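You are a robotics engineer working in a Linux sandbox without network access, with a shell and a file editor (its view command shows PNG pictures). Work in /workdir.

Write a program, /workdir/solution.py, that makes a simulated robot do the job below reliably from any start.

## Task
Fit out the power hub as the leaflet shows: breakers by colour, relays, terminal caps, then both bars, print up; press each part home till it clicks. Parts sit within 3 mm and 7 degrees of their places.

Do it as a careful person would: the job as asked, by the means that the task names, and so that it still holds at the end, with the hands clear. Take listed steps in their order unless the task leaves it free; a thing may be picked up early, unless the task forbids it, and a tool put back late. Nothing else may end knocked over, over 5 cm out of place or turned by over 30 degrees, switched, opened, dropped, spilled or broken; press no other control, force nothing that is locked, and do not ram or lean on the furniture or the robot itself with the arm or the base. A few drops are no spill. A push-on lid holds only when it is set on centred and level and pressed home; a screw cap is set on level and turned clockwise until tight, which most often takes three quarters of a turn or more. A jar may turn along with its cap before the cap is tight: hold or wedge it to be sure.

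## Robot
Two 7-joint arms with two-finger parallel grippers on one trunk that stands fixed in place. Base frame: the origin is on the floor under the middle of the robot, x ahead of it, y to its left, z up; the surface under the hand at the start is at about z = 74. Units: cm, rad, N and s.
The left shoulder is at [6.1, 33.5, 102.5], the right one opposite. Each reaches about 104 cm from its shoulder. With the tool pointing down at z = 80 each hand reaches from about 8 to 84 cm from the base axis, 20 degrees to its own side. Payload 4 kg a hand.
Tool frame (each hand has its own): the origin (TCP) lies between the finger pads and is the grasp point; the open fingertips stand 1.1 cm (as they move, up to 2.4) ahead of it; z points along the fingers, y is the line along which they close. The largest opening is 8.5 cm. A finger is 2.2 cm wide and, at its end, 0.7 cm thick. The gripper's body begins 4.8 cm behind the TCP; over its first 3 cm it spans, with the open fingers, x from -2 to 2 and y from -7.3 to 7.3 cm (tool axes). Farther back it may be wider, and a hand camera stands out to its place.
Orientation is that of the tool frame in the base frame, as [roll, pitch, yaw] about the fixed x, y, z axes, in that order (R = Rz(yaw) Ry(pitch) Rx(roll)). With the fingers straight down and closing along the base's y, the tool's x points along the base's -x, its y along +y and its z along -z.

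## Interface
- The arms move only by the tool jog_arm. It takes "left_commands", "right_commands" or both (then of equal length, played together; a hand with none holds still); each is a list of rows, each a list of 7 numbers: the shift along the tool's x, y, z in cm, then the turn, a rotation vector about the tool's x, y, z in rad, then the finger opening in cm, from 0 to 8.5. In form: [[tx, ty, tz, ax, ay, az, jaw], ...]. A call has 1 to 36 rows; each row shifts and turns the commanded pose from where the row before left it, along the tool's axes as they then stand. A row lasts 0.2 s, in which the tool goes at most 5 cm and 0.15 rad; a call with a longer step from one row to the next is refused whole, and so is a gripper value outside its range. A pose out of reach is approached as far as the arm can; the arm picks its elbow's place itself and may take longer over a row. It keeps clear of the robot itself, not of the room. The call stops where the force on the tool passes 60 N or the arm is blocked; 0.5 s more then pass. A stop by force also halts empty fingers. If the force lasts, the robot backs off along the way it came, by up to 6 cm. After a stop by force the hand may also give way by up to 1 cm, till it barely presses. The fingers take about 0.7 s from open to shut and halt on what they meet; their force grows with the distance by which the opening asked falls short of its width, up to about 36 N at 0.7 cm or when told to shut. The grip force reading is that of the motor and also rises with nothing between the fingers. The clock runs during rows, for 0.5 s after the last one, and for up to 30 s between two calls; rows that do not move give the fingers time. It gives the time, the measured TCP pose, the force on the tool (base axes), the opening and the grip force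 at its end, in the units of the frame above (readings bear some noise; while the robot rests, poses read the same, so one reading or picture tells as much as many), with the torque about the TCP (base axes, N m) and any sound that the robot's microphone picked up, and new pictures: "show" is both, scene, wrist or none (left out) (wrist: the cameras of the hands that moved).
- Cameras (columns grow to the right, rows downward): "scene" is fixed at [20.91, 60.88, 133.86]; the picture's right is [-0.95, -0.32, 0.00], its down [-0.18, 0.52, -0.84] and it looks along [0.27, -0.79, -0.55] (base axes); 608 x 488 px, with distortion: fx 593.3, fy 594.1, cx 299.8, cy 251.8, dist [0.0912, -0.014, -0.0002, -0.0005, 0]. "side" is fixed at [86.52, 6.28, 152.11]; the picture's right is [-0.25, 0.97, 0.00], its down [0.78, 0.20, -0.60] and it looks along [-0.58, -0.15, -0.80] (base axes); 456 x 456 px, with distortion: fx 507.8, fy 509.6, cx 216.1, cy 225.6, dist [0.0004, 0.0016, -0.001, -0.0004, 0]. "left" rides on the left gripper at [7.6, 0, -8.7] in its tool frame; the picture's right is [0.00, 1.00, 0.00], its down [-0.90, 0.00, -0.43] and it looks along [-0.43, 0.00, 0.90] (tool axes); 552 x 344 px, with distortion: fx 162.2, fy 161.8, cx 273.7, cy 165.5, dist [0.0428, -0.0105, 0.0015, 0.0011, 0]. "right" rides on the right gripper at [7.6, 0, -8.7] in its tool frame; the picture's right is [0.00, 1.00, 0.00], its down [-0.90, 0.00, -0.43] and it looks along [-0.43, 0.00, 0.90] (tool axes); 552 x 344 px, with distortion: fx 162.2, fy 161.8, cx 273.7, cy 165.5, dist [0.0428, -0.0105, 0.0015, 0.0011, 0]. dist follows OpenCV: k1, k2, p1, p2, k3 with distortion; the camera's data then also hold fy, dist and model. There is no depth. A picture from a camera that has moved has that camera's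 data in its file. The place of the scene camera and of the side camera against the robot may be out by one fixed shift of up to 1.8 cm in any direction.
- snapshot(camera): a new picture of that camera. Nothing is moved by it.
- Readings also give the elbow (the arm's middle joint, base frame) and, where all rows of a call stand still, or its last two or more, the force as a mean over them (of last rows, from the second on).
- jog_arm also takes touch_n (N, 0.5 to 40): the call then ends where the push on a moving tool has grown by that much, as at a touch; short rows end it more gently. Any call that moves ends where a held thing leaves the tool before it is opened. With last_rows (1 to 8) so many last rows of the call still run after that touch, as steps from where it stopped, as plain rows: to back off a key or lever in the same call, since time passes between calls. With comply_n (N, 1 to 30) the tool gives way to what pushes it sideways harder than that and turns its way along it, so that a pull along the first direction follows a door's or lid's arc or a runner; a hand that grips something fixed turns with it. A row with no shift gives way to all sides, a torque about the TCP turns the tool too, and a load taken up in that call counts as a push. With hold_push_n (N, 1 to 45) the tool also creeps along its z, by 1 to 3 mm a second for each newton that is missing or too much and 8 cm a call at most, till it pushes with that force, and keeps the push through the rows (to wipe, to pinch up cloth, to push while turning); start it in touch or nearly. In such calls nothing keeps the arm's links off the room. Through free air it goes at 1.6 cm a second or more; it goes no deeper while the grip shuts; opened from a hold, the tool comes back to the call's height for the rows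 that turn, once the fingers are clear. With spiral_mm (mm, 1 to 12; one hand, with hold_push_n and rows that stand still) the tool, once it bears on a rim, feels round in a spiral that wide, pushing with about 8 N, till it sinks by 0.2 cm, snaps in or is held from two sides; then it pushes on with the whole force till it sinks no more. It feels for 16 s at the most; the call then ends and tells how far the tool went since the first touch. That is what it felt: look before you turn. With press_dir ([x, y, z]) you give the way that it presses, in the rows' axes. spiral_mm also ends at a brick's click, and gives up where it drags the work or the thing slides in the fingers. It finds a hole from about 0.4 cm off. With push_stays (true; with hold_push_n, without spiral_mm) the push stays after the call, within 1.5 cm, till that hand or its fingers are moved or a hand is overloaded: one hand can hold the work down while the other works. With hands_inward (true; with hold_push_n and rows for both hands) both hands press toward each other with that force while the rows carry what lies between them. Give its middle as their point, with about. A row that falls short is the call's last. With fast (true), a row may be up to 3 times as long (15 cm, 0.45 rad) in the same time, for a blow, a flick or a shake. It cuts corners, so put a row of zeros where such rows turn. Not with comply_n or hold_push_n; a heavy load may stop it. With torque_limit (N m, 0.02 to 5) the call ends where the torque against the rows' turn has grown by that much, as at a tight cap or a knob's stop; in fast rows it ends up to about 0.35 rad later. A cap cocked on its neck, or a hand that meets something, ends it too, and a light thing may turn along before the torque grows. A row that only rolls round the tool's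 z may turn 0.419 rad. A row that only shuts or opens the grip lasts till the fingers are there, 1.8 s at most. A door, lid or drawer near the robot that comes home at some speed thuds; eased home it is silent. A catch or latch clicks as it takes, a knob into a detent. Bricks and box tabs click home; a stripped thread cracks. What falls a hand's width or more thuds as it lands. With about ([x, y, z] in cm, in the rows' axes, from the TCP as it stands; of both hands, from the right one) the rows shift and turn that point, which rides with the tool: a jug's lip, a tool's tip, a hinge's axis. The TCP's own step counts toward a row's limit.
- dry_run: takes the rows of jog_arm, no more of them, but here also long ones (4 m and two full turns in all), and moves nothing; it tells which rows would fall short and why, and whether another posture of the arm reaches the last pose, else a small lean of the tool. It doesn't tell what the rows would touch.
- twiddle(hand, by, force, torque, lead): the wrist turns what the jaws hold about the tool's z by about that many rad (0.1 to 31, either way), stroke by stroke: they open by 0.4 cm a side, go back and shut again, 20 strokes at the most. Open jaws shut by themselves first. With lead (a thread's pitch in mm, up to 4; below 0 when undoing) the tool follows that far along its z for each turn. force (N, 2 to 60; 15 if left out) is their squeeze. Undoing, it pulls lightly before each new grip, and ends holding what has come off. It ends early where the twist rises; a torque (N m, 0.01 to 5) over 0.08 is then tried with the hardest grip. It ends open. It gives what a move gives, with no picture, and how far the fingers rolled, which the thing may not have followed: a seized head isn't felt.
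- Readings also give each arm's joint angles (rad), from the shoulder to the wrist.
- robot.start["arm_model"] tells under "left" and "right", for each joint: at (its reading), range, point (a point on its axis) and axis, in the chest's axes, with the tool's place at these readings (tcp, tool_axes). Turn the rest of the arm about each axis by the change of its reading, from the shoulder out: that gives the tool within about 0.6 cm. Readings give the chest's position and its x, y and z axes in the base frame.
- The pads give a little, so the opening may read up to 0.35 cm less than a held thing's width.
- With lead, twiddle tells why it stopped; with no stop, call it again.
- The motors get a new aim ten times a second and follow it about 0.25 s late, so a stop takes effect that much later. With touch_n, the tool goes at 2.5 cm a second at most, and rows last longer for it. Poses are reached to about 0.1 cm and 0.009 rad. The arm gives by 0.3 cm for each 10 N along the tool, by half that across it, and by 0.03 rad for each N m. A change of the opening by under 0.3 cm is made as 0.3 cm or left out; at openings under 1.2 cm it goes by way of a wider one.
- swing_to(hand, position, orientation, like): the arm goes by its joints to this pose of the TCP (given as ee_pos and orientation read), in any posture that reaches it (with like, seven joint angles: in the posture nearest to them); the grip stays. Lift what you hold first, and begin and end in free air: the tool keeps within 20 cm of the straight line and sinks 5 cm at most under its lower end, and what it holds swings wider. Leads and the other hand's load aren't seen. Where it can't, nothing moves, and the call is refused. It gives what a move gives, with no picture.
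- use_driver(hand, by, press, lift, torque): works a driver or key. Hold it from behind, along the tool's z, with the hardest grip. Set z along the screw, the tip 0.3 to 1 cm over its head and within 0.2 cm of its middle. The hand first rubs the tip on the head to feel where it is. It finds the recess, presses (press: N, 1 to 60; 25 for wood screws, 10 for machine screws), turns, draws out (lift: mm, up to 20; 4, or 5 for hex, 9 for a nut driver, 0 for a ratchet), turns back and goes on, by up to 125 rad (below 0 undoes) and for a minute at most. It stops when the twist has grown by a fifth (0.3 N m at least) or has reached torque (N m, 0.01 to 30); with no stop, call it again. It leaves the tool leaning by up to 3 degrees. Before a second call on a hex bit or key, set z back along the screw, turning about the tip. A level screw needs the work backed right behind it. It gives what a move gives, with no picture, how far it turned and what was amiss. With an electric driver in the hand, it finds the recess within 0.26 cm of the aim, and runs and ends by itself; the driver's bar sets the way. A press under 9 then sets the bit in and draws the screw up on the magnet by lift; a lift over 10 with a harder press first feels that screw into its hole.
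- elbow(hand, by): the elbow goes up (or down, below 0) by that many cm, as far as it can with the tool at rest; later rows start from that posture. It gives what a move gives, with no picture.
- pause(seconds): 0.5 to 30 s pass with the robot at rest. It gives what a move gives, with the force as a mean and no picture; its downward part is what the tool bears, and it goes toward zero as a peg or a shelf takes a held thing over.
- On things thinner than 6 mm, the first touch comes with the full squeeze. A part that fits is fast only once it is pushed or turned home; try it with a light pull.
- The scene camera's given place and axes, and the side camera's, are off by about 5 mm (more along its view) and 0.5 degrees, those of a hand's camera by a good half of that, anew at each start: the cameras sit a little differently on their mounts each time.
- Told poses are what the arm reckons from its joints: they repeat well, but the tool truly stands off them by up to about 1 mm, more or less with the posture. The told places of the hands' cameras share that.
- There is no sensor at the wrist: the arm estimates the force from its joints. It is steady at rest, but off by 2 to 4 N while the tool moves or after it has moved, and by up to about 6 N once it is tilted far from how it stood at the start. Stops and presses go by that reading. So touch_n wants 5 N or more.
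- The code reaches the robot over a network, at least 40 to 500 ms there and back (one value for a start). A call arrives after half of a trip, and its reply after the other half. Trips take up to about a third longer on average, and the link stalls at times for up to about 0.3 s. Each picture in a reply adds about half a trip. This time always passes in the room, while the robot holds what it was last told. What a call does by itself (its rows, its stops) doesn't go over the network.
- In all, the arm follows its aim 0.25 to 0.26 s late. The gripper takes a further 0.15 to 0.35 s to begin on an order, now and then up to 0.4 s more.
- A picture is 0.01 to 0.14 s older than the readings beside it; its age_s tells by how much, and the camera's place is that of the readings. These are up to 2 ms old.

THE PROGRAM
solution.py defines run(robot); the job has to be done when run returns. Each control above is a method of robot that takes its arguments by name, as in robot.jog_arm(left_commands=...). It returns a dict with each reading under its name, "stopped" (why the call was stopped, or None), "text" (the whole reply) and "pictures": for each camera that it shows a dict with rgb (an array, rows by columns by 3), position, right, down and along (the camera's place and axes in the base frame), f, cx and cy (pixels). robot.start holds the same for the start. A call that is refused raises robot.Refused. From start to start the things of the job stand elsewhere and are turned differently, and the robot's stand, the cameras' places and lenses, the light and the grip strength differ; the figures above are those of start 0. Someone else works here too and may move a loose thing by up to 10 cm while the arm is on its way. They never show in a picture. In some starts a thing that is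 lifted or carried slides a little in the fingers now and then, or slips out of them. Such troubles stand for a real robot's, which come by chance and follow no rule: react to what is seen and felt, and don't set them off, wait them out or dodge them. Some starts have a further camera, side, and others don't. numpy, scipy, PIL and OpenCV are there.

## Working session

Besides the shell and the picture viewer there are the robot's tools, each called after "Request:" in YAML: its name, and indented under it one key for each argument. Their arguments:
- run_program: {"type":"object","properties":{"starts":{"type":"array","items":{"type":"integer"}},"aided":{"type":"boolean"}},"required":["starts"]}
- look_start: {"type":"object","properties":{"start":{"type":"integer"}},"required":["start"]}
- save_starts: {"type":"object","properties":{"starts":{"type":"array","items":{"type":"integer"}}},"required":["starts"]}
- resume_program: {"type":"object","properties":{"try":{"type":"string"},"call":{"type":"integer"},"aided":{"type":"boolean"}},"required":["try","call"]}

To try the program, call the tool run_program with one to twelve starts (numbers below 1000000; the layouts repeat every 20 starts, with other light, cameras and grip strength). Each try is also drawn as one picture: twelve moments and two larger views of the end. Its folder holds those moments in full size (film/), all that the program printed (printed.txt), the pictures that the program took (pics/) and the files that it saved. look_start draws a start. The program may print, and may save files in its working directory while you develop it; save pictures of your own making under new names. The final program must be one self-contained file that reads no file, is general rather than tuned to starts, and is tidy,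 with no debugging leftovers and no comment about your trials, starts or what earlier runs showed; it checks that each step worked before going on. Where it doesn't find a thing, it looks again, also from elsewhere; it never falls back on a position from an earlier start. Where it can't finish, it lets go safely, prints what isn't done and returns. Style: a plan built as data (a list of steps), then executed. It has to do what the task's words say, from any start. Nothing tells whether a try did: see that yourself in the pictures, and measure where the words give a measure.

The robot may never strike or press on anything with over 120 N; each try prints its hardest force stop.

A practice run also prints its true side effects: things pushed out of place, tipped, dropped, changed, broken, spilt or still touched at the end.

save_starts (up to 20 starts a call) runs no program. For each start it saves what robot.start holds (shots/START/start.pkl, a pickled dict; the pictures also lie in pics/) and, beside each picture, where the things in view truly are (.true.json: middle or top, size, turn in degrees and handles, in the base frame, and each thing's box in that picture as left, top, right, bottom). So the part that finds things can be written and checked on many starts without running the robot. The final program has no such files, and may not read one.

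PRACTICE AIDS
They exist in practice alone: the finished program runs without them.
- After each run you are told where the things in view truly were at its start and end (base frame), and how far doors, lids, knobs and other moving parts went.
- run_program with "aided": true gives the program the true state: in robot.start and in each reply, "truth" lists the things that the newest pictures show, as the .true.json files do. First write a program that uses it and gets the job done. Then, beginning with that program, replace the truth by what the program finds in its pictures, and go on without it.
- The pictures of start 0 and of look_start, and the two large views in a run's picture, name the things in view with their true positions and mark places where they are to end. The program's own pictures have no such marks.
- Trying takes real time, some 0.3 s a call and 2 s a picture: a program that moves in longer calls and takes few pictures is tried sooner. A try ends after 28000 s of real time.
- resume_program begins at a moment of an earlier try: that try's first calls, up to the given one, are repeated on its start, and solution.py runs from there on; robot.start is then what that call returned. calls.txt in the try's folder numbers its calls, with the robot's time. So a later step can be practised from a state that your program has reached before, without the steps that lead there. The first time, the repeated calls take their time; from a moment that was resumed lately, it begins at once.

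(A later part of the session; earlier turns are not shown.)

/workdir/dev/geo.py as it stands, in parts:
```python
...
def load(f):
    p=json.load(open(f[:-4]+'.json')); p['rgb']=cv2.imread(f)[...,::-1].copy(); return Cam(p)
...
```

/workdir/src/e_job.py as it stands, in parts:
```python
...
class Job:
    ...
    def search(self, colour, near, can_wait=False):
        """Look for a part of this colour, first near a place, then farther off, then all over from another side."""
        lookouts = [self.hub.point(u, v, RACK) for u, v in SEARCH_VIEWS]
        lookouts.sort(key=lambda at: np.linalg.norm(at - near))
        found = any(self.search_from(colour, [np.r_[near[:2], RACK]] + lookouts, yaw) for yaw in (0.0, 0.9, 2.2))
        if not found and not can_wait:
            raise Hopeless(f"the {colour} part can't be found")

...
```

```bash
cd /workdir && grep -c handover runs/033_*/log.txt; awk '/== Seat\(colour=.white., u=3/{f=1} f' runs/033_start95/log.txt | cut -c1-260 | head -70; echo; grep -B6 -A14 "fell short" runs/033_start76/log.txt | cut -c1-260
```

```text
runs/033_start41/log.txt:0
runs/033_start62/log.txt:0
runs/033_start63/log.txt:0
runs/033_start76/log.txt:0
runs/033_start95/log.txt:1
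== Seat(colour='white', u=3.0, v=-3.8)
  look left 0.95 moved [0.06 0.12 0.  ] -0.1 at [35.86  3.25 74.5 ] yaw 21.9 rack 0.0
  grip gap 1.6 off [ 0.06 -0.05  0.06] F [ 0.34  0.11 -0.13] lean 0.00>0.00 yaw 1.95>1.56 cost 5.7
  gripped 0.88 [ 0.06 -0.12 -0.  ] turn [-0.     0.001  0.007]
  DROPPED at [49.3 -0.7 87. ]
Could not yet fit the white bar at -3.8 cm in the far row: DROPPED
  spots [49. -1. 76.] [(1.6, array([39.5,  0. ]))]
  inspect left 4 at [39.5  0.  76.3] score 0.87 [ 3.93e+01 -5.00e-02  7.45e+01] tilt 180 foot 74.00 []
== Seat(colour='white', u=3.0, v=-3.8)
  grip gap 0.0 off [0.03 0.05 0.01] F [ 0.22 -0.02  4.2 ] lean 0.00>0.00 yaw -1.47>-0.00 cost 4.8
Could not yet fit the white bar at -3.8 cm in the far row: the fingers closed to 0.0 cm instead of 1.6
  spots [39. -0. 76.] [(1.8, array([33.9,  1.1]))]
  inspect right 4 at [33.9  1.1 76.3] score 0.81 [33.73  1.42 74.5 ] tilt 180 foot 74.00 []
== Seat(colour='white', u=3.0, v=-3.8)
  grip gap 1.6 off [-0.01  0.06  0.03] F [ 0.01 -0.5   4.31] lean 0.00>0.00 yaw -1.49>-0.00 cost 4.8
  gripped 0.92 [-0.05 -0.04 -0.  ] turn [0.    0.002 0.006]
  handover Pose(at=array([ 4.2160e+01, -1.0000e-02,  1.0197e+02]), yaw=np.float64(-1.5721853011167073), lean=np.float64(-1.570858886348625)) 1.6 [ 35.81 -41.49 130.9 ] Pose(at=array([ 42.12,   4.44, 106.73]), yaw=np.float64(1.574000008426065), lean=np.float64(
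  inspect left 4 at [31.6 10.  74.6] score 0.80 [31.65  9.95 74.5 ] tilt 0 foot 74.00 []
  look left 0.93 moved [ 0.01 -0.03  0.  ] -0.1 at [31.65  9.92 74.5 ] yaw 149.4 rack 0.0
  grip gap 1.6 off [0.01 0.03 0.03] F [ 0.43 -1.68  0.07] lean 0.00>-0.00 yaw 1.04>1.56 cost 5.5
  gripped 0.95 [-0.  -0.1 -0. ] turn [ 0.    -0.002  0.004]
  held 0.91 shift [ 0.02 -0.08  0.02] turn [ 0.    -0.001  0.001] marks 4/4 [0.04 0.04] -0.000
  lead (0, 0) aim 0.70 depth 0.69 off [ 0.   -0.03] F [-0.6   1.21  2.43]
  press 0.13/7(-2,1) 0.12/14(-2,2) 0.02/22(-5,3) ['snap'] lean -0.00 aim [-0.1  0.1 -1.4]
== Seat(colour='white', u=-3.0, v=-3.8)
  look left 0.89 moved [-0.16  0.15  0.  ] -0.9 at [43.38  9.46 74.5 ] yaw 9.4 rack 0.0
  look left 0.89 moved [0.01 0.02 0.  ] 0.1 at [43.39  9.49 74.5 ] yaw 9.5 rack 0.0
  grip gap 1.85 off [-0.04 -0.01  0.01] F [ 0.53 -0.3   0.85] lean 0.00>0.00 yaw 1.74>1.56 cost 6.3
  gripped 0.46 [0.02 0.05 0.01] turn [-0.    -0.004  0.003]
Could not yet fit the white bar at -3.8 cm in the near row: the part is held askew
  spots [41. 10. 76.] [(2.0, array([40.7,  9.8]))]
  inspect left 4 at [40.7  9.8 76.3] score 0.87 [40.98 10.06 74.5 ] tilt 0 foot 74.00 []
== Seat(colour='white', u=-3.0, v=-3.8)
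  look left 0.94 moved [0.05 0.03 0.  ] -0.2 at [41.02 10.09 74.5 ] yaw 3.0 rack 0.0
  grip gap 1.6 off [-0.02  0.03  0.03] F [0.51 0.   0.17] lean 0.00>-0.00 yaw 1.62>1.56 cost 5.6
  gripped 0.90 [ 0.01 -0.14  0.  ] turn [0.    0.002 0.005]
  DROPPED at [49.2  1.2 86.9]
Could not yet fit the white bar at -3.8 cm in the near row: DROPPED
  spots [49.  1. 76.] []
  spots [53.  4. 76.] []
  spots [60. -5. 76.] [(0.7, array([68.8, -9. ])), (0.3, array([67.1,  8.4])), (0.2, array([66.8, 12.2])), (0.0, array([66.4, 16.4]))]
  inspect right 4 at [68.8 -9.  76.3] score 0.52 [69.25 -9.24 78.46] tilt 165 foot 76.06 []
  inspect left 4 at [67.1  8.4 76.3] score 0.58 [67.7   9.68 75.17] tilt 180 foot 74.67 []
== Seat(colour='white', u=-3.0, v=-3.8)
Could not yet fit the white bar at -3.8 cm in the near row: the white part can't be gripped
loose whi:9.00:67.7,9.7,5 whi:0.83:33.4,5.1,10
racks [(array([44.8, 25.8, 75. ]), np.float64(95.9), np.float64(14.2)), (array([ 43.9, -16.9,  75. ]), np.float64(89.6), np.float64(14.1))]
loose whi:9.00:67.7,9.7,5 whi:0.83:33.4,5.1,10 whi:0.34:67.4,20.6,4
racks [(array([44.8, 25.8, 75. ]), np.float64(95.9), np.float64(14.2)), (array([ 43.9, -16.9,  75. ]), np.float64(89.6), np.float64(14.1))]
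== Seat(colour='white', u=-3.0, v=-3.8)
Could not yet fit the white bar at -3.8 cm in the near row: the white part can't be gripped
  spots [ 42. -41.  76.] []
  spots [ 42. -30.  76.] []
  spots [ 49. -16.  76.] []
  spots [ 33. -14.  76.] [(1.2, array([33.3,  3.9])), (-0.2, array([ 21.5, -16.2])), (-0.2, array([ 21.3, -18.4])), (-0.3, array([ 21.1, -20.8]))]
  inspect right 4 at [33.3  3.9 76.3] score 0.74 [33.3   5.15 74.5 ] tilt 0 foot 74.00 []
== Seat(colour='white', u=-3.0, v=-3.8)
Could not yet fit the white bar at -3.8 cm in the near row: the white part can't be gripped
  spots [ 42. -41.  76.] []
  spots [ 42. -30.  76.] []
  spots [ 49. -16.  76.] []
  spots [ 33. -14.  76.] [(1.2, array([33.3,  3.9])), (-0.2, array([ 21.2, -14.4])), (-0.2, array([ 21.3, -16.8])), (-0.2, array([ 21.5, -20.8]))]
  inspect right 4 at [33.3  3.9 76.3] score 0.69 [33.28  5.14 74.5 ] tilt 0 foot 74.00 []
== Seat(colour='white', u=-3.0, v=-3.8)
Could not yet fit the white bar at -3.8 cm in the near row: the white part can't be gripped
  spots [ 42. -41.  76.] []
  spots [ 42. -30.  76.] []
  spots [ 49. -16.  76.] []
  spots [ 33. -14.  76.] [(1.2, array([33.1,  4.5])), (-0.1, array([ 21.8, -15.4])), (-0.2, array([ 21.5, -19.8])), (-0.2, array([ 21.5, -20. ]))]
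  inspect left 4 at [33.1  4.5 76.3] score 0.87 [33.45  5.14 74.5 ] tilt 0 foot 74.00 []

  gripped 0.45 [-0.   -0.06  0.  ] turn [0.    0.005 0.001]
  rack (2792, np.float32(0.373), np.float32(0.107))
  held 0.48 shift [-0.05  0.01 -0.11] turn [0.    0.01  0.001] marks 12/12 [ 0.02 -0.04] 0.000
  lead (0, 0) aim 0.65 depth 0.27 off [-0.08 -0.07] F [-3.17  1.48  4.5 ]
  lead (0, 0) aim 1.10 depth 1.22 off [-0.11 -0.01] F [-2.72  2.39  0.4 ]
== Seat(colour='green', u=-3.0, v=-1.4)
Could not yet fit the green breaker at -1.4 cm in the near row: the left arm fell short of its goal
loose bla:0.67:48.4,-9.2,12 bla:0.37:65.4,-12.9,3 bla:0.35:79.3,19.7,13 bla:0.24:72.9,-26.9,-1 blu:0.48:71.0,-26.3,0 blu:0.37:69.0,40.0,91 blu:0.28:77.9,19.2,13 gre:0.79:66.0,17.8,97 gre:0.61:50.0,-20.6,77 gre:0.57:53.9,-21.5,79 ora:0.87:58.1,16.8,98 ora:0.86:
racks [(array([66. , 17.8, 75. ]), np.float64(-82.5), np.float64(11.3)), (array([ 60.4, -23.2,  75. ]), np.float64(77.1), np.float64(14.1)), (array([66. , 17.8, 75. ]), np.float64(-82.5), np.float64(11.3))]
loose bla:0.81:48.4,-9.4,9 bla:0.37:65.4,-12.9,3 bla:0.35:79.3,19.7,13 bla:0.31:70.7,-25.0,19 bla:0.24:72.9,-26.9,-1 blu:0.64:70.9,-25.6,80 blu:0.37:69.0,40.0,91 blu:0.36:79.3,18.8,163 blu:0.29:79.5,20.8,160 gre:0.88:50.0,-20.8,78 gre:0.79:66.0,17.8,97 gre:0.7
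racks [(array([66. , 17.8, 75. ]), np.float64(-82.5), np.float64(11.3)), (array([ 60.4, -23.2,  75. ]), np.float64(77.1), np.float64(14.1)), (array([66. , 17.8, 75. ]), np.float64(-82.5), np.float64(11.3)), (array([ 60.5, -23.2,  75. ]), np.float64(77.0), np.f
== Seat(colour='green', u=-3.0, v=-1.4)
  look left 0.88 moved [0.04 0.   0.  ] 1.3 at [66.05 17.81 77.  ] yaw 97.9 rack -0.4
  grip gap 0.93 off [-0.02  0.06 -0.  ] F [ 1.46  1.66 -1.62] lean 0.20>0.20 yaw 1.70>-0.00 cost 5.3
  gripped 0.46 [-0.06 -0.06  0.  ] turn [0.001 0.004 0.003]
  rack (2845, np.float32(0.348), np.float32(0.085))
    ! 48 stopped in row 16 (left hand): the held thing left the tool; the commanded pose is now the measured one ['stopped in row 16 (left hand): the held thing left the tool; the commanded pose is now the measured one']
Could not yet fit the green breaker at -1.4 cm in the near row: the left arm was stopped: stopped in row 16 (left hand): the held thing left the tool; the commanded pose is now the measured one
  spots [69. -7. 76.] [(3.4, array([63.2, -1.3]))]
  inspect right 4 at [63.2 -1.3 76.3] score 0.89 [63.56 -1.45 74.45] tilt 90 foot 74.00 []
== Seat(colour='green', u=-3.0, v=-1.4)
```

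```bash
cd /workdir && python3 - <<'EOF'
import glob,re,collections
rows=[]
for f in sorted(glob.glob('runs/0[12][0-9]_*/log.txt')+glob.glob('runs/03[0-9]_*/log.txt')):
    L=open(f).read().split('\n'); col=None
    for i,l in enumerate(L):
        m=re.match(r"== Seat\(colour='(\w+)'",l)
        if m: col=m[1]
        m=re.search(r'inspect \w+ (\d) at .* score ([\d.]+) \[(.*?)\] tilt (\d+) foot ([\d.]+)',l)
        if m and float(m[2])>=0.45 and float(m[2])<0.70:
            nxt=[x for x in L[i+1:i+7] if re.match(r'  grip gap|Could|  draw|  inspect|  spots|  look',x)]
            rows.append((float(m[2]),f.split('/')[1],col,re.sub(r'\s+',' ',m[3]),m[4],m[5],(re.sub(r'Could not yet.*?: ','!',nxt[0].strip())[:42] if nxt else '')))
for r in sorted(rows): print(*r)
EOF
grep -n "def leaflet_foot" -A22 src/*.py | cut -d- -f2- | cut -c1-150
```

```text
0.46 021_start176 white 68.42 -6.09 77.75 7 76.02 spots [72. -6. 76.] []
0.46 028_start41 white 53.17 3.09 76.71 173 76.06 spots [36. -1. 76.] [(1.0, array([ 24.6, -
0.47 028_start41 white 51.31 -9.98 74.7  18 73.90 inspect right 4 at [ 51.2 -11.9  76.3] sco
0.48 028_start41 white 53.26 -4.85 76.56 162 75.41 spots [ 60. -10.  76.] [(0.7, array([ 66.6
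0.49 015_start120 black  46.22 -16.69 75.74 83 74.53 spots [ 50. -26.  76.] [(2.3, array([ 56.9
0.49 015_start120 black  46.36 -15.54 75.5  60 74.05 inspect right 4 at [ 56.9 -18.8  76.3] sco
0.51 015_start120 black 46.64 6.37 74.33 84 73.14 inspect right 4 at [56.1 -4.2 76.3] score 
0.51 015_start120 black 51.69 0.24 76.91 71 75.55 inspect right 3 at [ 65.7 -15.4  76.3] sco
0.51 028_start41 white  66.89 -16.38 78.38 11 76.36 inspect left 4 at [52.8  4.1 76.3] score 0
0.51 028_start48 white  68.74 -13.12 78.21 19 75.29 inspect right 4 at [ 71.  -14.8  76.3] sco
0.52 028_start41 white  54.72 -11.95 77.08 28 76.15 spots [60.  8. 76.] [(0.9, array([65.2,  9
0.52 033_start95 white 69.25 -9.24 78.46 165 76.06 inspect left 4 at [67.1  8.4 76.3] score 0
0.53 015_start120 black 51.63 0.56 77.  90 75.90 !the black part can't be gripped
0.53 029_start62 white 42.85 1.78 75.76 0 75.26 look right 0.86 moved [-0.04 -0.04  0.  ] 
0.55 028_start41 white 42.02 -1.29 74.88 7 74.06 !the white part can't be gripped
0.55 031_start68 white 81.81 0.83 75.27 90 74.47 draw [-2.3 -3.9  0. ] 7.39699876908611 Pos
0.56 015_start120 black 51.55 0.54 77.25 73 75.91 grip gap 0.0 off [ 0.04 -0.01 -0.  ] F [ 1
0.56 028_start41 white 47.58 3.22 76.4  0 75.90 inspect right 4 at [53.6 -5.3 76.3] score 
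0.57 020_start179 blue 66.72 -1.04 80.46 101 78.32 grip gap 2.95 off [0.05 0.11 0.22] F [-0.7
0.57 028_start41 white 65.73 9.77 74.58 14 73.73 !the white part can't be gripped
0.58 020_start179 blue 66.33 -1.12 80.25 82 78.38 grip gap 2.92 off [-0.06 -0.04  0.07] F [-
0.58 033_start95 white 67.7 9.68 75.17 180 74.67 !the white part can't be gripped
0.59 015_start120 black 51.62 0.45 77.21 71 75.85 grip gap 0.0 off [-0.04 -0.    0.03] F [-1
0.59 016_start152 blue 44.75 11.5 75.3  90 74.00 grip gap 2.61 off [ 0.01  0.04 -0.03] F [-
0.59 028_start48 white 79.9 7.47 75.2  0 74.70 !the white part can't be gripped
0.6 015_start120 black  46.62 -17.09 74.31 90 73.22 spots [ 61. -15.  76.] [(2.2, array([51.3,
0.6 016_start157 orange 59.3 -8.2 73.75 91 72.20 inspect left 4 at [55.8  7.1 76.3] score 0
0.6 028_start46 white 57.79 3.08 76.94 19 76.19 spots [46. -1. 76.] [(1.5, array([48.1,  5
0.6 029_start41 white 38.26 2.63 75.21 180 74.71 grip gap 1.59 off [ 0.06  0.03 -0.02] F [-
0.6 031_start68 white  86.07 -12.18 79.02 7 78.30 !the part didn't stay where it was put
0.6 031_start68 white 80.78 7.62 75.25 0 74.75 inspect left 1 at [85.5  9.3 76.3] score 0
0.61 015_start120 black 51.6 0.47 77.2  67 75.80 !the black part can't be gripped
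0.61 015_start122 black 51.59 0.6 77.25 45 75.77 !the black part can't be gripped
0.61 019_start174 blue 45.57 3.31 75.85 180 74.00 grip gap 2.58 off [-0.02  0.05 -0.01] F [1
0.62 015_start120 black  46.59 -15.14 74.41 90 73.31 spots [ 43. -40.  76.] [(0.9, array([ 45.5
0.62 028_start41 white 47.58 -5. 76.4  0 75.90 inspect right 4 at [47.6 -1.5 76.3] score 
0.62 028_start41 white 47.59 -5. 76.4  0 75.90 spots [52. -1. 76.] [(0.9, array([47.4,  3
0.62 028_start46 white 57.7 0.96 76.62 119 75.62 spots [62. -1. 76.] [(1.3, array([57.7,  3
0.63 017_start157 orange 52.71 -5.44 74.45 90 74.00 grip gap 2.89 off [ 0.05 -0.03 -0.05] F [ 
0.63 019_start174 black 54.24 2.16 75.48 97 74.28 grip gap 2.01 off [ 0.01 -0.04  0.01] F [-
0.64 017_start140 blue 38.08 3.1 75.3  90 74.00 grip gap 2.58 off [0.02 0.   0.04] F [-1.8
0.64 017_start140 blue 46.27 10.1 75.85 180 74.00 grip gap 2.58 off [ 0.01  0.04 -0.  ] F [-
0.66 015_start120 black  65.92 -11.72 79.  104 77.73 !the black part can't be gripped
0.66 020_start179 blue 66.14 -0.96 80.46 90 78.62 draw [4.5 0.  0. ] 1.7999999999999998 Pose
0.66 031_start68 white 47.22 -6.07 75.13 180 74.63 grip gap 1.6 off [0.   0.01 0.03] F [ 0.18
0.67 016_start149 orange 44.37 5.4 75.45 90 74.00 grip gap 0.92 off [ 0.04 -0.05  0.02] F [-
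0.67 019_start179 blue 45.24 -8.31 75.3  90 74.00 grip gap 2.6 off [0.01 0.06 0.05] F [0.64 
0.68 016_start149 orange 72.01 18.7 75.7  180 74.00 grip gap 0.88 off [ 0.14 -0.01  0.12] F [-
0.68 017_start145 blue 49.08 -2.28 75.3  90 74.00 grip gap 2.58 off [-0.01 -0.06 -0.02] F [ 
0.68 019_start174 blue 44.08 -5.6 75.3  90 74.00 grip gap 2.58 off [-0.03 -0.01  0.03] F [-
0.68 019_start179 blue 41.66 -7.6 75.85 0 74.00 look right 0.59 moved [-0.04 -0.15  0.  ] 
0.68 028_start46 white 48.23 5.14 75.2  180 74.70 grip gap 1.6 off [ 0.04 -0.02  0.03] F [ 0
0.68 029_start41 white 35.82 18.05 74.5  180 74.00 draw [ 0.5 -2.5  0. ] 1.0530897124402838 P
0.68 029_start99 white 48.13 2.57 74.8  90 74.00 draw [ 2.5 -0.   0. ] 0.010868617558795358
0.69 017_start145 blue 37.42 11.18 75.3  90 74.00 draw [4.5 0.  0. ] 0.0 Pose(at=array([37.3
0.69 017_start149 blue  40.8 -34.9 75.3 90 74.00 grip gap 2.6 off [0.05 0.04 0.04] F [-0.53
0.69 031_start41 white 40.38 -1.39 75.45 180 74.95 grip gap 1.59 off [-0.03  0.07  0.03] F [ 
0.69 033_start95 white 33.28 5.14 74.5  0 74.00 !the white part can't be gripped
src/c_parts.py:360:def leaflet_foot(views, hub):
361-    """Where the wood ends behind the hub: the u and the yaw of the leaflet's lower edge."""
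362-    u, v = grid((7.6, -16), (24, 16), 0.25)
363-    wood = np.zeros(u.shape)
364-    for view in views:
365-        cover_obstacles(view, hub_boxes(hub), hub.point(8, 0, TABLE))
366-        pixels = view.project(hub.point(u, v, TABLE))
367-        wood += (view.sample(colour_map(view, "wood"), pixels) - 0.3) * view.unhidden(pixels)
368-    edges = product(np.arange(9, 21, 0.2), np.arange(-0.5, 0.51, 0.015))
369-    return max(edges, key=lambda edge: wood[u < edge[0] - np.tan(edge[1]) * v].sum())
```

```bash
cd /workdir/dev && python3 - <<'EOF'
import pickle,numpy as np
L=pickle.load(open('../runs/033_start76/log.pkl','rb'))
for n,name,k,r in L[33:42]:
    h='left' if 'left_commands' in k or k.get('hand')=='left' else 'right'
    print(n,name,h,len(k.get(h+'_commands',[])),r.get(h+'_ee_pos'),r.get(h+'_orientation'),r.get(h+'_joint angles'),r.get('stopped'),[x for x in r['text'].split('\n') if not x.startswith(('left_','right_','chest','clock'))][:2] if name!='dry_run' else r['text'][:100])
EOF
```

```text
34 jog_arm left 16 [56.9, 8.03, 93.93] [-3.14, 0.0, 3.138] [0.009, 0.909, -1.037, 1.178, 0.756, 1.433, 2.206] None ["left joints allow a turn about the tool's z of: [1.047, -6.283]"]
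35 jog_arm left 5 [70.11, 12.96, 94.07] [-3.138, 0.098, -3.14] [0.038, 1.056, -0.983, 0.761, 0.866, 1.515, 2.489] None ["left joints allow a turn about the tool's z of: [0.524, -5.934]"]
36 jog_arm left 11 [41.91, 40.87, 105.05] [3.138, 0.004, -2.644] [-1.15, 0.421, -1.333, 1.653, 0.421, 1.398, 2.407] None ["left joints allow a turn about the tool's z of: [1.396, -5.934]"]
37 jog_arm right 8 [56.8, -20.0, 93.83] [-3.14, -0.003, 3.14] [-0.281, 0.85, -1.087, 1.356, 0.745, 1.372, 2.339] None ["right joints allow a turn about the tool's z of: [6.283, -0.873]"]
38 jog_arm right 4 [66.3, -25.14, 94.09] [3.14, 0.3, -3.141] [-0.387, 0.838, -1.061, 1.407, 0.949, 1.096, 2.356] None ["right joints allow a turn about the tool's z of: [6.283, -0.873]"]
39 jog_arm right 8 [41.96, -40.99, 104.98] [-3.142, 0.005, 2.642] [-1.155, 0.426, -1.339, 1.655, 0.424, 1.396, 2.403] None ["right joints allow a turn about the tool's z of: [5.934, -1.396]"]
40 jog_arm left 14 [66.17, 17.38, 84.18] [3.138, 0.197, -1.452] [0.14, 1.056, -0.545, 0.92, 0.642, 1.405, 0.831] None ["left joints allow a turn about the tool's z of: [2.443, -4.538]"]
41 jog_arm left 2 [66.13, 17.33, 82.21] [-3.138, 0.204, -1.442] [0.134, 1.082, -0.565, 0.942, 0.679, 1.374, 0.791] None ["left joints allow a turn about the tool's z of: [2.443, -4.538]"]
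42 jog_arm left 6 [66.19, 17.34, 79.6] [3.14, 0.201, -1.439] [0.133, 1.117, -0.553, 0.955, 0.682, 1.333, 0.778] None ["left joints allow a turn about the tool's z of: [2.443, -4.538]"]
```

```bash
cd /workdir && sed -n 1,168p src/c_stray.py | grep -v '^$' | cut -c1-140; grep -n "def cover" -A9 src/b_hub.py src/a_head.py src/c_parts.py | cut -c1-150 | head -40
```

```text
# ------------------------------------------------------------------ a part that has fallen or been moved
ALL_FREEDOMS = tuple(shift(axis, 0.7) for axis in np.eye(3)) + tuple(turn(axis, 0.25) for axis in np.eye(3))
ON_EACH_FACE = [np.roll(np.eye(3), k, 1) for k in range(3)]
BLADES = {BREAKER: ([(u, 0.0) for u in (-0.8, 0.8)], 0.36),                         # places (u, v), half width
          RELAY: ([(u, v) for u in (-0.65, 0.65) for v in (-0.8, 0.8)], 0.28)}
def cover_obstacles(view, boxes, point):
    """Leave out of the view those things that may stand between its camera and the point."""
    for box in boxes:
        corners = box.centre + (box.half * CUBE) @ box.axes.T
        nearest = box.centre + box.axes @ np.clip((point - box.centre) @ box.axes, -box.half, box.half)
        tall = corners[:, 2].max() > max(point[2] + 0.3, BAR.rest + 0.2)
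        if tall and (nearest - point)[:2] @ (view.origin - point)[:2] > 0:
            view.cover(np.maximum(corners, (-np.inf, -np.inf, point[2])))
def lying_poses(colour, centre, tilts=()):
    """The part on each of its faces and at each yaw: flat, and propped up by the tilts."""
    faces, yaws = {BREAKER: (3, np.arange(15) / 15), RELAY: (1, np.arange(8) / 16),
                   CAP: (2, np.arange(12) / 12), BAR: (2, np.arange(45) / 45)}[KIND_OF[colour]]
    props = [np.eye(3)] + [Rotation.from_euler(axis, tilt).as_matrix() for axis in "xy" for tilt in tilts]
    return [Part(colour, centre, spin(np.pi * yaw) @ prop @ face)
            for face in ON_EACH_FACE[:faces] for yaw in yaws for prop in props]
def climb(part, score):
    """The part shifted and turned, step by step, as long as its score rises."""
    best, turn_by = score(part), 0.04 if part.kind is BAR else 0.15
    for size in (1.0, 0.5):
        for _ in range(5):
            before = best
            steps = [shift(axis, 0.4) for axis in np.eye(3)] + [turn(axis, turn_by) for axis in part.axes.T]
            for step in steps:
                for way in (size, -size):
                    moved = part.moved(way * step)
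                    rating = score(moved)
                    if rating > best:
                        best, part = rating, moved
                        break
            if best == before:
                break
    return part
def laid_flat(part):
    """The part with a face exactly level, if one nearly is; else None."""
    nearest = np.abs(part.axes[2]).argmax()
    axis = part.axes[:, nearest] * np.sign(part.axes[2, nearest])
    if part.kind is CAP and nearest != 2:
        axis = UP - part.axes[:, 2] * part.axes[2, 2]
    return part.moved(turn(np.cross(axis, UP), 1.0)) if axis[2] > np.cos(0.12) else None
def blades_seen(views, part):
    """How clearly the views show blades where the part would have them; None if they would be hidden."""
    places, half_width = BLADES[part.kind]
    roots = np.array([(u, v, -part.kind.size[2] / 2 - out) for u, v in places for out in (0.3, 0.5, 0.7, 0.9)])
    ridges = []
    for view in views:
        middle, further, side = (view.project(part.place(roots + by))
                                 for by in ((0, 0, 0), (0, 0, -0.1), (half_width, 0, 0)))
        normal = square_to(further - middle)
        beside = normal * (np.abs(((side - middle) * normal).sum(1, keepdims=True)) + 2.0)
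        on, left, right = view.sample(view.rgb, np.array([middle, middle + beside, middle - beside]))
        ridge = np.sqrt(np.clip(((on - left) * (on - right)).sum(1), 0, None)) / (on.mean(1) + left.mean(1) + 20)
        body = cv2.convexHull(view.project(part.place(part.corners())).astype(np.float32))
        clear = [cv2.pointPolygonTest(body, tuple(pixel), True) < -1.5 for pixel in middle]
        facing = part.axes[:, 2] @ (view.origin - part.place(roots[0])) < 0
        ridges += list(np.minimum(ridge, 0.5)[view.unhidden(middle) & (facing | np.array(clear))])
    return np.mean(ridges) if len(ridges) > len(roots) else None
def face_samples(views, part, points, way):
    """For each view that sees the part's top (way 1) or bottom (-1): how squarely, and the grey at the points."""
    spots = part.place(np.c_[points, np.full(len(points), way * part.kind.size[2] / 2)])
    for view in views:
        gaze = view.origin - spots.mean(0)
        square, pixels = way * part.axes[:, 2] @ gaze / np.linalg.norm(gaze), view.project(spots)
        seen, grey = view.unhidden(pixels), view.sample(view.rgb, pixels[None])[0].mean(1)
        if square > 0.25 and seen.mean() > 0.7:
            yield square, np.where(seen, grey, np.median(grey[seen]))
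def bore_seen(views, part, way):
    """How much darker the middle of one end of a cap is than its rim."""
    circles = np.concatenate([np.c_[np.cos(AROUND), np.sin(AROUND)] * radius for radius in (0.4, 0.95)])
    seen = [(square, 1 - np.median(grey[:12]) / (np.median(grey[12:]) + 2))
            for square, grey in face_samples(views, part, circles, way)]
    return np.average([dark for _, dark in seen], weights=[square for square, _ in seen]) if seen else 0.2
def print_seen(views, part, way):
    """How mottled the top or bottom of a relay or bar is, and how far all views agree on the pattern."""
    strip = grid((-0.9, -0.9), (0.9, 0.9), 0.1) if part.kind is RELAY else grid((-0.3, -3.3), (0.3, 3.3), 0.1)
    seen = list(face_samples(views, part, np.dstack(strip).reshape(-1, 2), way))
    if not seen:
        return 0.07, 0.0
    weights, greys = [square for square, _ in seen], np.array([grey / (grey.mean() + 10) for _, grey in seen])
    mottled = np.average(greys.std(1), weights=weights)
    return mottled, np.average(greys, 0, weights).std() / (mottled + 0.02) * (len(seen) >= 3)
def right_way_round(views, part, boxes):
    """Of the poses that fill the same space, the one that fits the part's blades, bore or print."""
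    def evidence(turned):
        kind = turned.kind
        if kind is CAP:
            return bore_seen(views, turned, -1)
        if kind is BAR:
            return print_seen(views, turned, 1)[0]
        if turned.foot < TABLE - 0.5:
            return -1.0
        plugged = plugged_in(turned, boxes)
        borne = plugged or min(abs(turned.foot - level) for level in (TABLE, RACK, DECK)) < 0.35
        blades = None if plugged else blades_seen(views, turned)
        (top, flat), (bottom, _) = (print_seen(views, turned, way) if kind is RELAY else (0, 0) for way in (1, -1))
        printed = min(top, 0.25) + min(bottom, 0.25) + 0.3 * ramp(flat, 0.62, 0.8) * ramp(top, 0.12, 0.2)
        return (0.09 if blades is None else blades) + printed + 0.1 * borne
    alike = Rotation.create_group("O").as_matrix() if part.kind is RELAY else (np.eye(3), np.diag((1, -1, -1)))
    ranked = sorted(((evidence(part._replace(axes=part.axes @ way)), k) for k, way in enumerate(alike)), reverse=True)  #dev
    right_way_round.log = [round(float(e), 2) for e, _ in ranked[::4 if part.kind is RELAY else 1][:3]]  #dev
    return max((part._replace(axes=part.axes @ way) for way in alike), key=evidence)
def locate(views, colour, near, boxes):
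    """The part that lies in any pose near a place, from several views: (likeness, part)."""
    kind, tints = KIND_OF[colour], [colour_map(view, colour) for view in views]
    reach = 14.0 if kind is BAR else 7.0
    u, v = grid((-reach,) * 2, (reach,) * 2, 0.2)
    spots = []
    for height in np.arange(TABLE + 0.5, DECK + 4.0, 0.5):
        level = colour_spots(views, tints, kind, Hub(*near[:2], 0.0).point(u, v, height))
        spots += [spot for spot in level if np.linalg.norm((spot[1] - near)[:2]) < 4.5][:1]
    if not spots:
        return 0.0, None
    centres = [centre for _, centre in sorted(spots, key=lambda spot: -spot[0])[:6]]
    for view in views:
        cover_obstacles(view, boxes, centres[0])
    def score(part):
        sunk = TABLE - part.place(part.corners())[:, 2].min()
        return np.mean([likeness(view, part, tint) for view, tint in zip(views, tints)]) - 0.2 * ramp(sunk, 0.2, 1.0)
    guesses = sorted((max(lying_poses(colour, centre), key=score) for centre in centres), key=score, reverse=True)[:3]
    slides = np.arange(-8, 9) if kind is BAR else [0]
    guesses = [climb(max((guess.moved(shift(guess.axes[:, 1], by)) for by in slides), key=score), score)
               for guess in guesses]
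    tilts = (0.3, -0.3) if kind is BAR else (0.4, 0.8, -0.4)
    propped = sorted(lying_poses(colour, max(guesses, key=score).centre, tilts), key=score, reverse=True)[:4]
    guesses += [climb(guess, score) for guess in propped]
    fits = [fit_outline(views, tints, guess, ALL_FREEDOMS, (3.0, 2.0, 1.5)) for guess in guesses]
    part, agreeing = max(fits, key=lambda fit: score(fit[0]) + fit[1])
    flat = laid_flat(part)
    if flat:
        part, agreeing = fit_outline(views, tints, flat, LEVEL_FREEDOMS + (shift(UP, 0.3),), (1.5,))
    part = right_way_round(views, part, boxes)
    for level in (TABLE, RACK, DECK):
        if flat and abs(part.foot - level) < 0.3:
            part = part.moved(shift(UP, level - part.foot))
    if kind is RELAY and part.axes[2, 2] > 0.9:
        part = relay_by_its_print(views[0], part)
    locate.log = f"{score(part):.2f} {agreeing:.2f}"  #dev
    return (score(part) + agreeing) / 2, part
src/b_hub.py:40:    def cover(self, corners):
src/b_hub.py-41-        """Leave out of account what lies within the outline of these points."""
src/b_hub.py-42-        pixels = self.project(corners)
src/b_hub.py-43-        if pixels.min() > -900:
src/b_hub.py-44-            hull = cv2.convexHull(np.round(pixels).astype(np.int32))
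src/b_hub.py-45-            cv2.fillConvexPoly(self.covered, hull, 1)
src/b_hub.py-46-            cv2.polylines(self.covered, [hull], True, 1, 3)
src/b_hub.py-47-
src/b_hub.py-48-    def unhidden(self, pixels):
src/b_hub.py-49-        """Which pixels lie in the part of the picture that neither the fingers nor other things cover."""
```

```bash
cd /workdir/dev && python3 - <<'EOF'
import pickle,numpy as np
L=pickle.load(open('../runs/033_start76/log.pkl','rb'))
for n,name,k,r in L[29:33]:
    h='left' if 'left_commands' in k or k.get('hand')=='left' else 'right'
    rows=np.array(k.get(h+'_commands',[[0]*7]))
    print(n,name,h,len(rows),rows[:,:3].sum(0).round(1),r.get(h+'_ee_pos'),r.get(h+'_orientation'),r.get(h+'_joint angles'),r.get('stopped'),[x for x in r['text'].split('\n') if not x.startswith(('left_','right_','chest','clock'))][:3] if name!='dry_run' else r['text'][:100])
EOF
head -20 ../runs/033_start76/log.txt | cut -c1-200
```

```text
30 jog_arm left 5 [0.1 0.  0.4] [68.95, -5.0, 80.88] [-3.14, 0.206, 3.14] [0.375, 1.239, -0.803, 0.716, 0.929, 1.253, 2.227] None ["left joints allow a turn about the tool's z of: [0.873, -5.585]", 'heard: snap']
31 jog_arm left 6 [-0.4 -0.  -1.8] [68.94, -5.29, 80.92] [-3.138, 0.206, 3.136] [0.379, 1.239, -0.801, 0.712, 0.927, 1.253, 2.231] None ["left joints allow a turn about the tool's z of: [0.873, -5.585]"]
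32 jog_arm left 19 [-12.6  16.1  -0.7] [66.1, 17.56, 86.14] [-3.136, 0.199, -1.452] [0.14, 1.026, -0.545, 0.916, 0.635, 1.429, 0.84] None ["left joints allow a turn about the tool's z of: [2.269, -4.363]"]
33 jog_arm left 2 [-0.2 -0.  -0.8] [66.1, 17.54, 87.03] [-3.14, 0.203, -1.454] [0.145, 1.023, -0.545, 0.894, 0.63, 1.457, 0.852] None ["left joints allow a turn about the tool's z of: [2.269, -4.363]"]
hub [66.13 -6.35 -0.  ] 14
  close [66.26 -6.27 -0.  ] 14
hub [72.08 -6.33 -0.  ] 28
  close [72.24 -6.25 -0.  ] 28
cal left [ 0.191  0.135  0.17   0.005 -0.001 -0.002] [ 7.2585e+01 -5.9860e+00 -5.0000e-03] [1.02 1.02 0.96]
loose bla:0.68:48.4,-9.3,-12 bla:0.30:79.1,19.6,-42 bla:0.25:73.0,-27.2,10 blu:0.53:70.9,-25.8,-10 blu:0.44:68.0,40.7,116 blu:0.34:70.8,39.4,0 blu:0.30:77.9,19.2,12 gre:0.76:66.0,17.8,96 gre:0.62:50.0
racks [(array([66. , 17.8, 75. ]), np.float64(-82.5), np.float64(11.3))]
cal right [-0.098 -0.034  0.059 -0.003  0.002 -0.002] [ 7.2418e+01 -6.1080e+00 -4.0000e-03] [0.98 1.03 0.99]
loose bla:0.81:48.4,-9.4,-1 bla:0.31:70.6,-25.0,25 bla:0.30:79.1,19.6,-42 bla:0.25:73.0,-27.2,10 blu:0.65:70.9,-25.6,81 blu:0.44:68.0,40.7,116 blu:0.35:79.2,18.6,73 blu:0.34:70.8,39.4,0 blu:0.31:79.5,
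racks [(array([66. , 17.8, 75. ]), np.float64(-82.5), np.float64(11.3)), (array([ 60.4, -23.2,  75. ]), np.float64(77.1), np.float64(14.1))]
== Seat(colour='orange', u=-3.0, v=1.0)
  look left 0.86 moved [0.04 0.02 0.  ] -0.2 at [70.   18.37 77.  ] yaw 97.1 rack 0.3
  grip gap 0.93 off [-0.01 -0.   -0.06] F [ 0.98  0.24 -1.43] lean 0.20>0.20 yaw 1.70>-0.00 cost 6.9
  gripped 0.45 [-0.   -0.06  0.  ] turn [0.    0.005 0.001]
  rack (2792, np.float32(0.373), np.float32(0.107))
  held 0.48 shift [-0.05  0.01 -0.11] turn [0.    0.01  0.001] marks 12/12 [ 0.02 -0.04] 0.000
  lead (0, 0) aim 0.65 depth 0.27 off [-0.08 -0.07] F [-3.17  1.48  4.5 ]
  lead (0, 0) aim 1.10 depth 1.22 off [-0.11 -0.01] F [-2.72  2.39  0.4 ]
== Seat(colour='green', u=-3.0, v=-1.4)
Could not yet fit the green breaker at -1.4 cm in the near row: the left arm fell short of its goal
```

```bash
cd /workdir/dev && python3 - <<'EOF'
import pickle,numpy as np
L=pickle.load(open('../runs/033_start76/log.pkl','rb'))
for n,name,k,r in L[26:33]:
    h='left'
    rows=np.array(k.get(h+'_commands',[[0]*7]))
    print(n,r['clock'],len(rows),rows[:,:3].sum(0).round(2),rows[[0,-1],6],r.get(h+'_ee_pos'),'gap',r[h+'_finger_gap'],r[h+'_gripper_force'],r[h+'_contact_force'],r[h+'_elbow'],'snap' in r['text'],'pop' in r['text'])
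print(np.round(L[30][2]['left_commands'],2)); print(L[30][3]['text'])
EOF
```

```text
27 86.2 2 [-0.01  0.05  0.78] [0. 0.] [69.07, -4.93, 82.5] gap 0.93 44.5 [0.3, 0.1, -0.3] [42.8, 19.1, 117.39] False False
28 87.2 2 [ 0.01 -0.03  0.05] [0. 0.] [69.05, -4.96, 82.47] gap 0.93 44.6 [1.0, 0.3, -0.5] [42.9, 19.2, 117.3] False False
29 89.2 7 [0.21 0.   0.99] [0. 0.] [68.98, -5.06, 81.83] gap 0.93 44.6 [-3.1, 1.4, 4.5] [43.0, 19.11, 116.99] False False
30 90.8 5 [0.09 0.   0.44] [0. 0.] [68.95, -5.0, 80.88] gap 0.93 45.0 [-3.0, 2.9, 0.1] [43.19, 19.21, 116.59] True False
31 93.5 6 [-0.38 -0.   -1.84] [1.43 1.43] [68.94, -5.29, 80.92] gap 1.36 0.0 [11.1, -8.0, -14.6] [43.1, 19.01, 116.6] False False
32 99.4 19 [-12.6   16.11  -0.74] [1.9 1.9] [66.1, 17.56, 86.14] gap 1.89 0.1 [0.7, 2.0, -1.2] [41.58, 28.6, 124.48] False False
33 100.5 2 [-0.17 -0.   -0.84] [1.9 1.9] [66.1, 17.54, 87.03] gap 1.89 0.1 [0.9, 1.4, -0.3] [41.41, 28.4, 124.7] False False
[[ 0.    0.    0.    0.    0.    0.    1.43]
 [ 0.    0.    0.    0.    0.    0.    1.43]
 [-0.1  -0.   -0.46  0.    0.    0.    1.43]
 [-0.1  -0.   -0.46  0.    0.    0.    1.43]
 [-0.1  -0.   -0.46  0.    0.    0.    1.43]
 [-0.1  -0.   -0.46  0.    0.    0.    1.43]]
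clock: 93.5
left_ee_pos: [68.94, -5.29, 80.92]
left_orientation: [-3.138, 0.206, 3.136]
left_contact_force: [11.1, -8.0, -14.6]
left_ft_torque: [-0.31, -0.3, -0.14]
left_finger_gap: 1.36
left_gripper_force: 0.0
left_joint angles: [0.379, 1.239, -0.801, 0.712, 0.927, 1.253, 2.231]
left_elbow: [43.1, 19.01, 116.6]
right_ee_pos: [42.03, -40.91, 104.95]
right_orientation: [3.138, 0.0, 2.639]
right_contact_force: [-1.0, 2.9, -0.2]
right_ft_torque: [-0.36, -0.18, 0.06]
right_finger_gap: 8.53
right_gripper_force: 0.1
right_joint angles: [-1.157, 0.436, -1.351, 1.651, 0.429, 1.401, 2.391]
right_elbow: [12.0, -49.21, 140.91]
left joints allow a turn about the tool's z of: [0.873, -5.585]
chest position: [0.06, -0.02, 102.49]
chest axes: [[1.0, 0.0, -0.0005], [0.0, 1.0, 0.0002], [0.0005, -0.0002, 1.0]]
```

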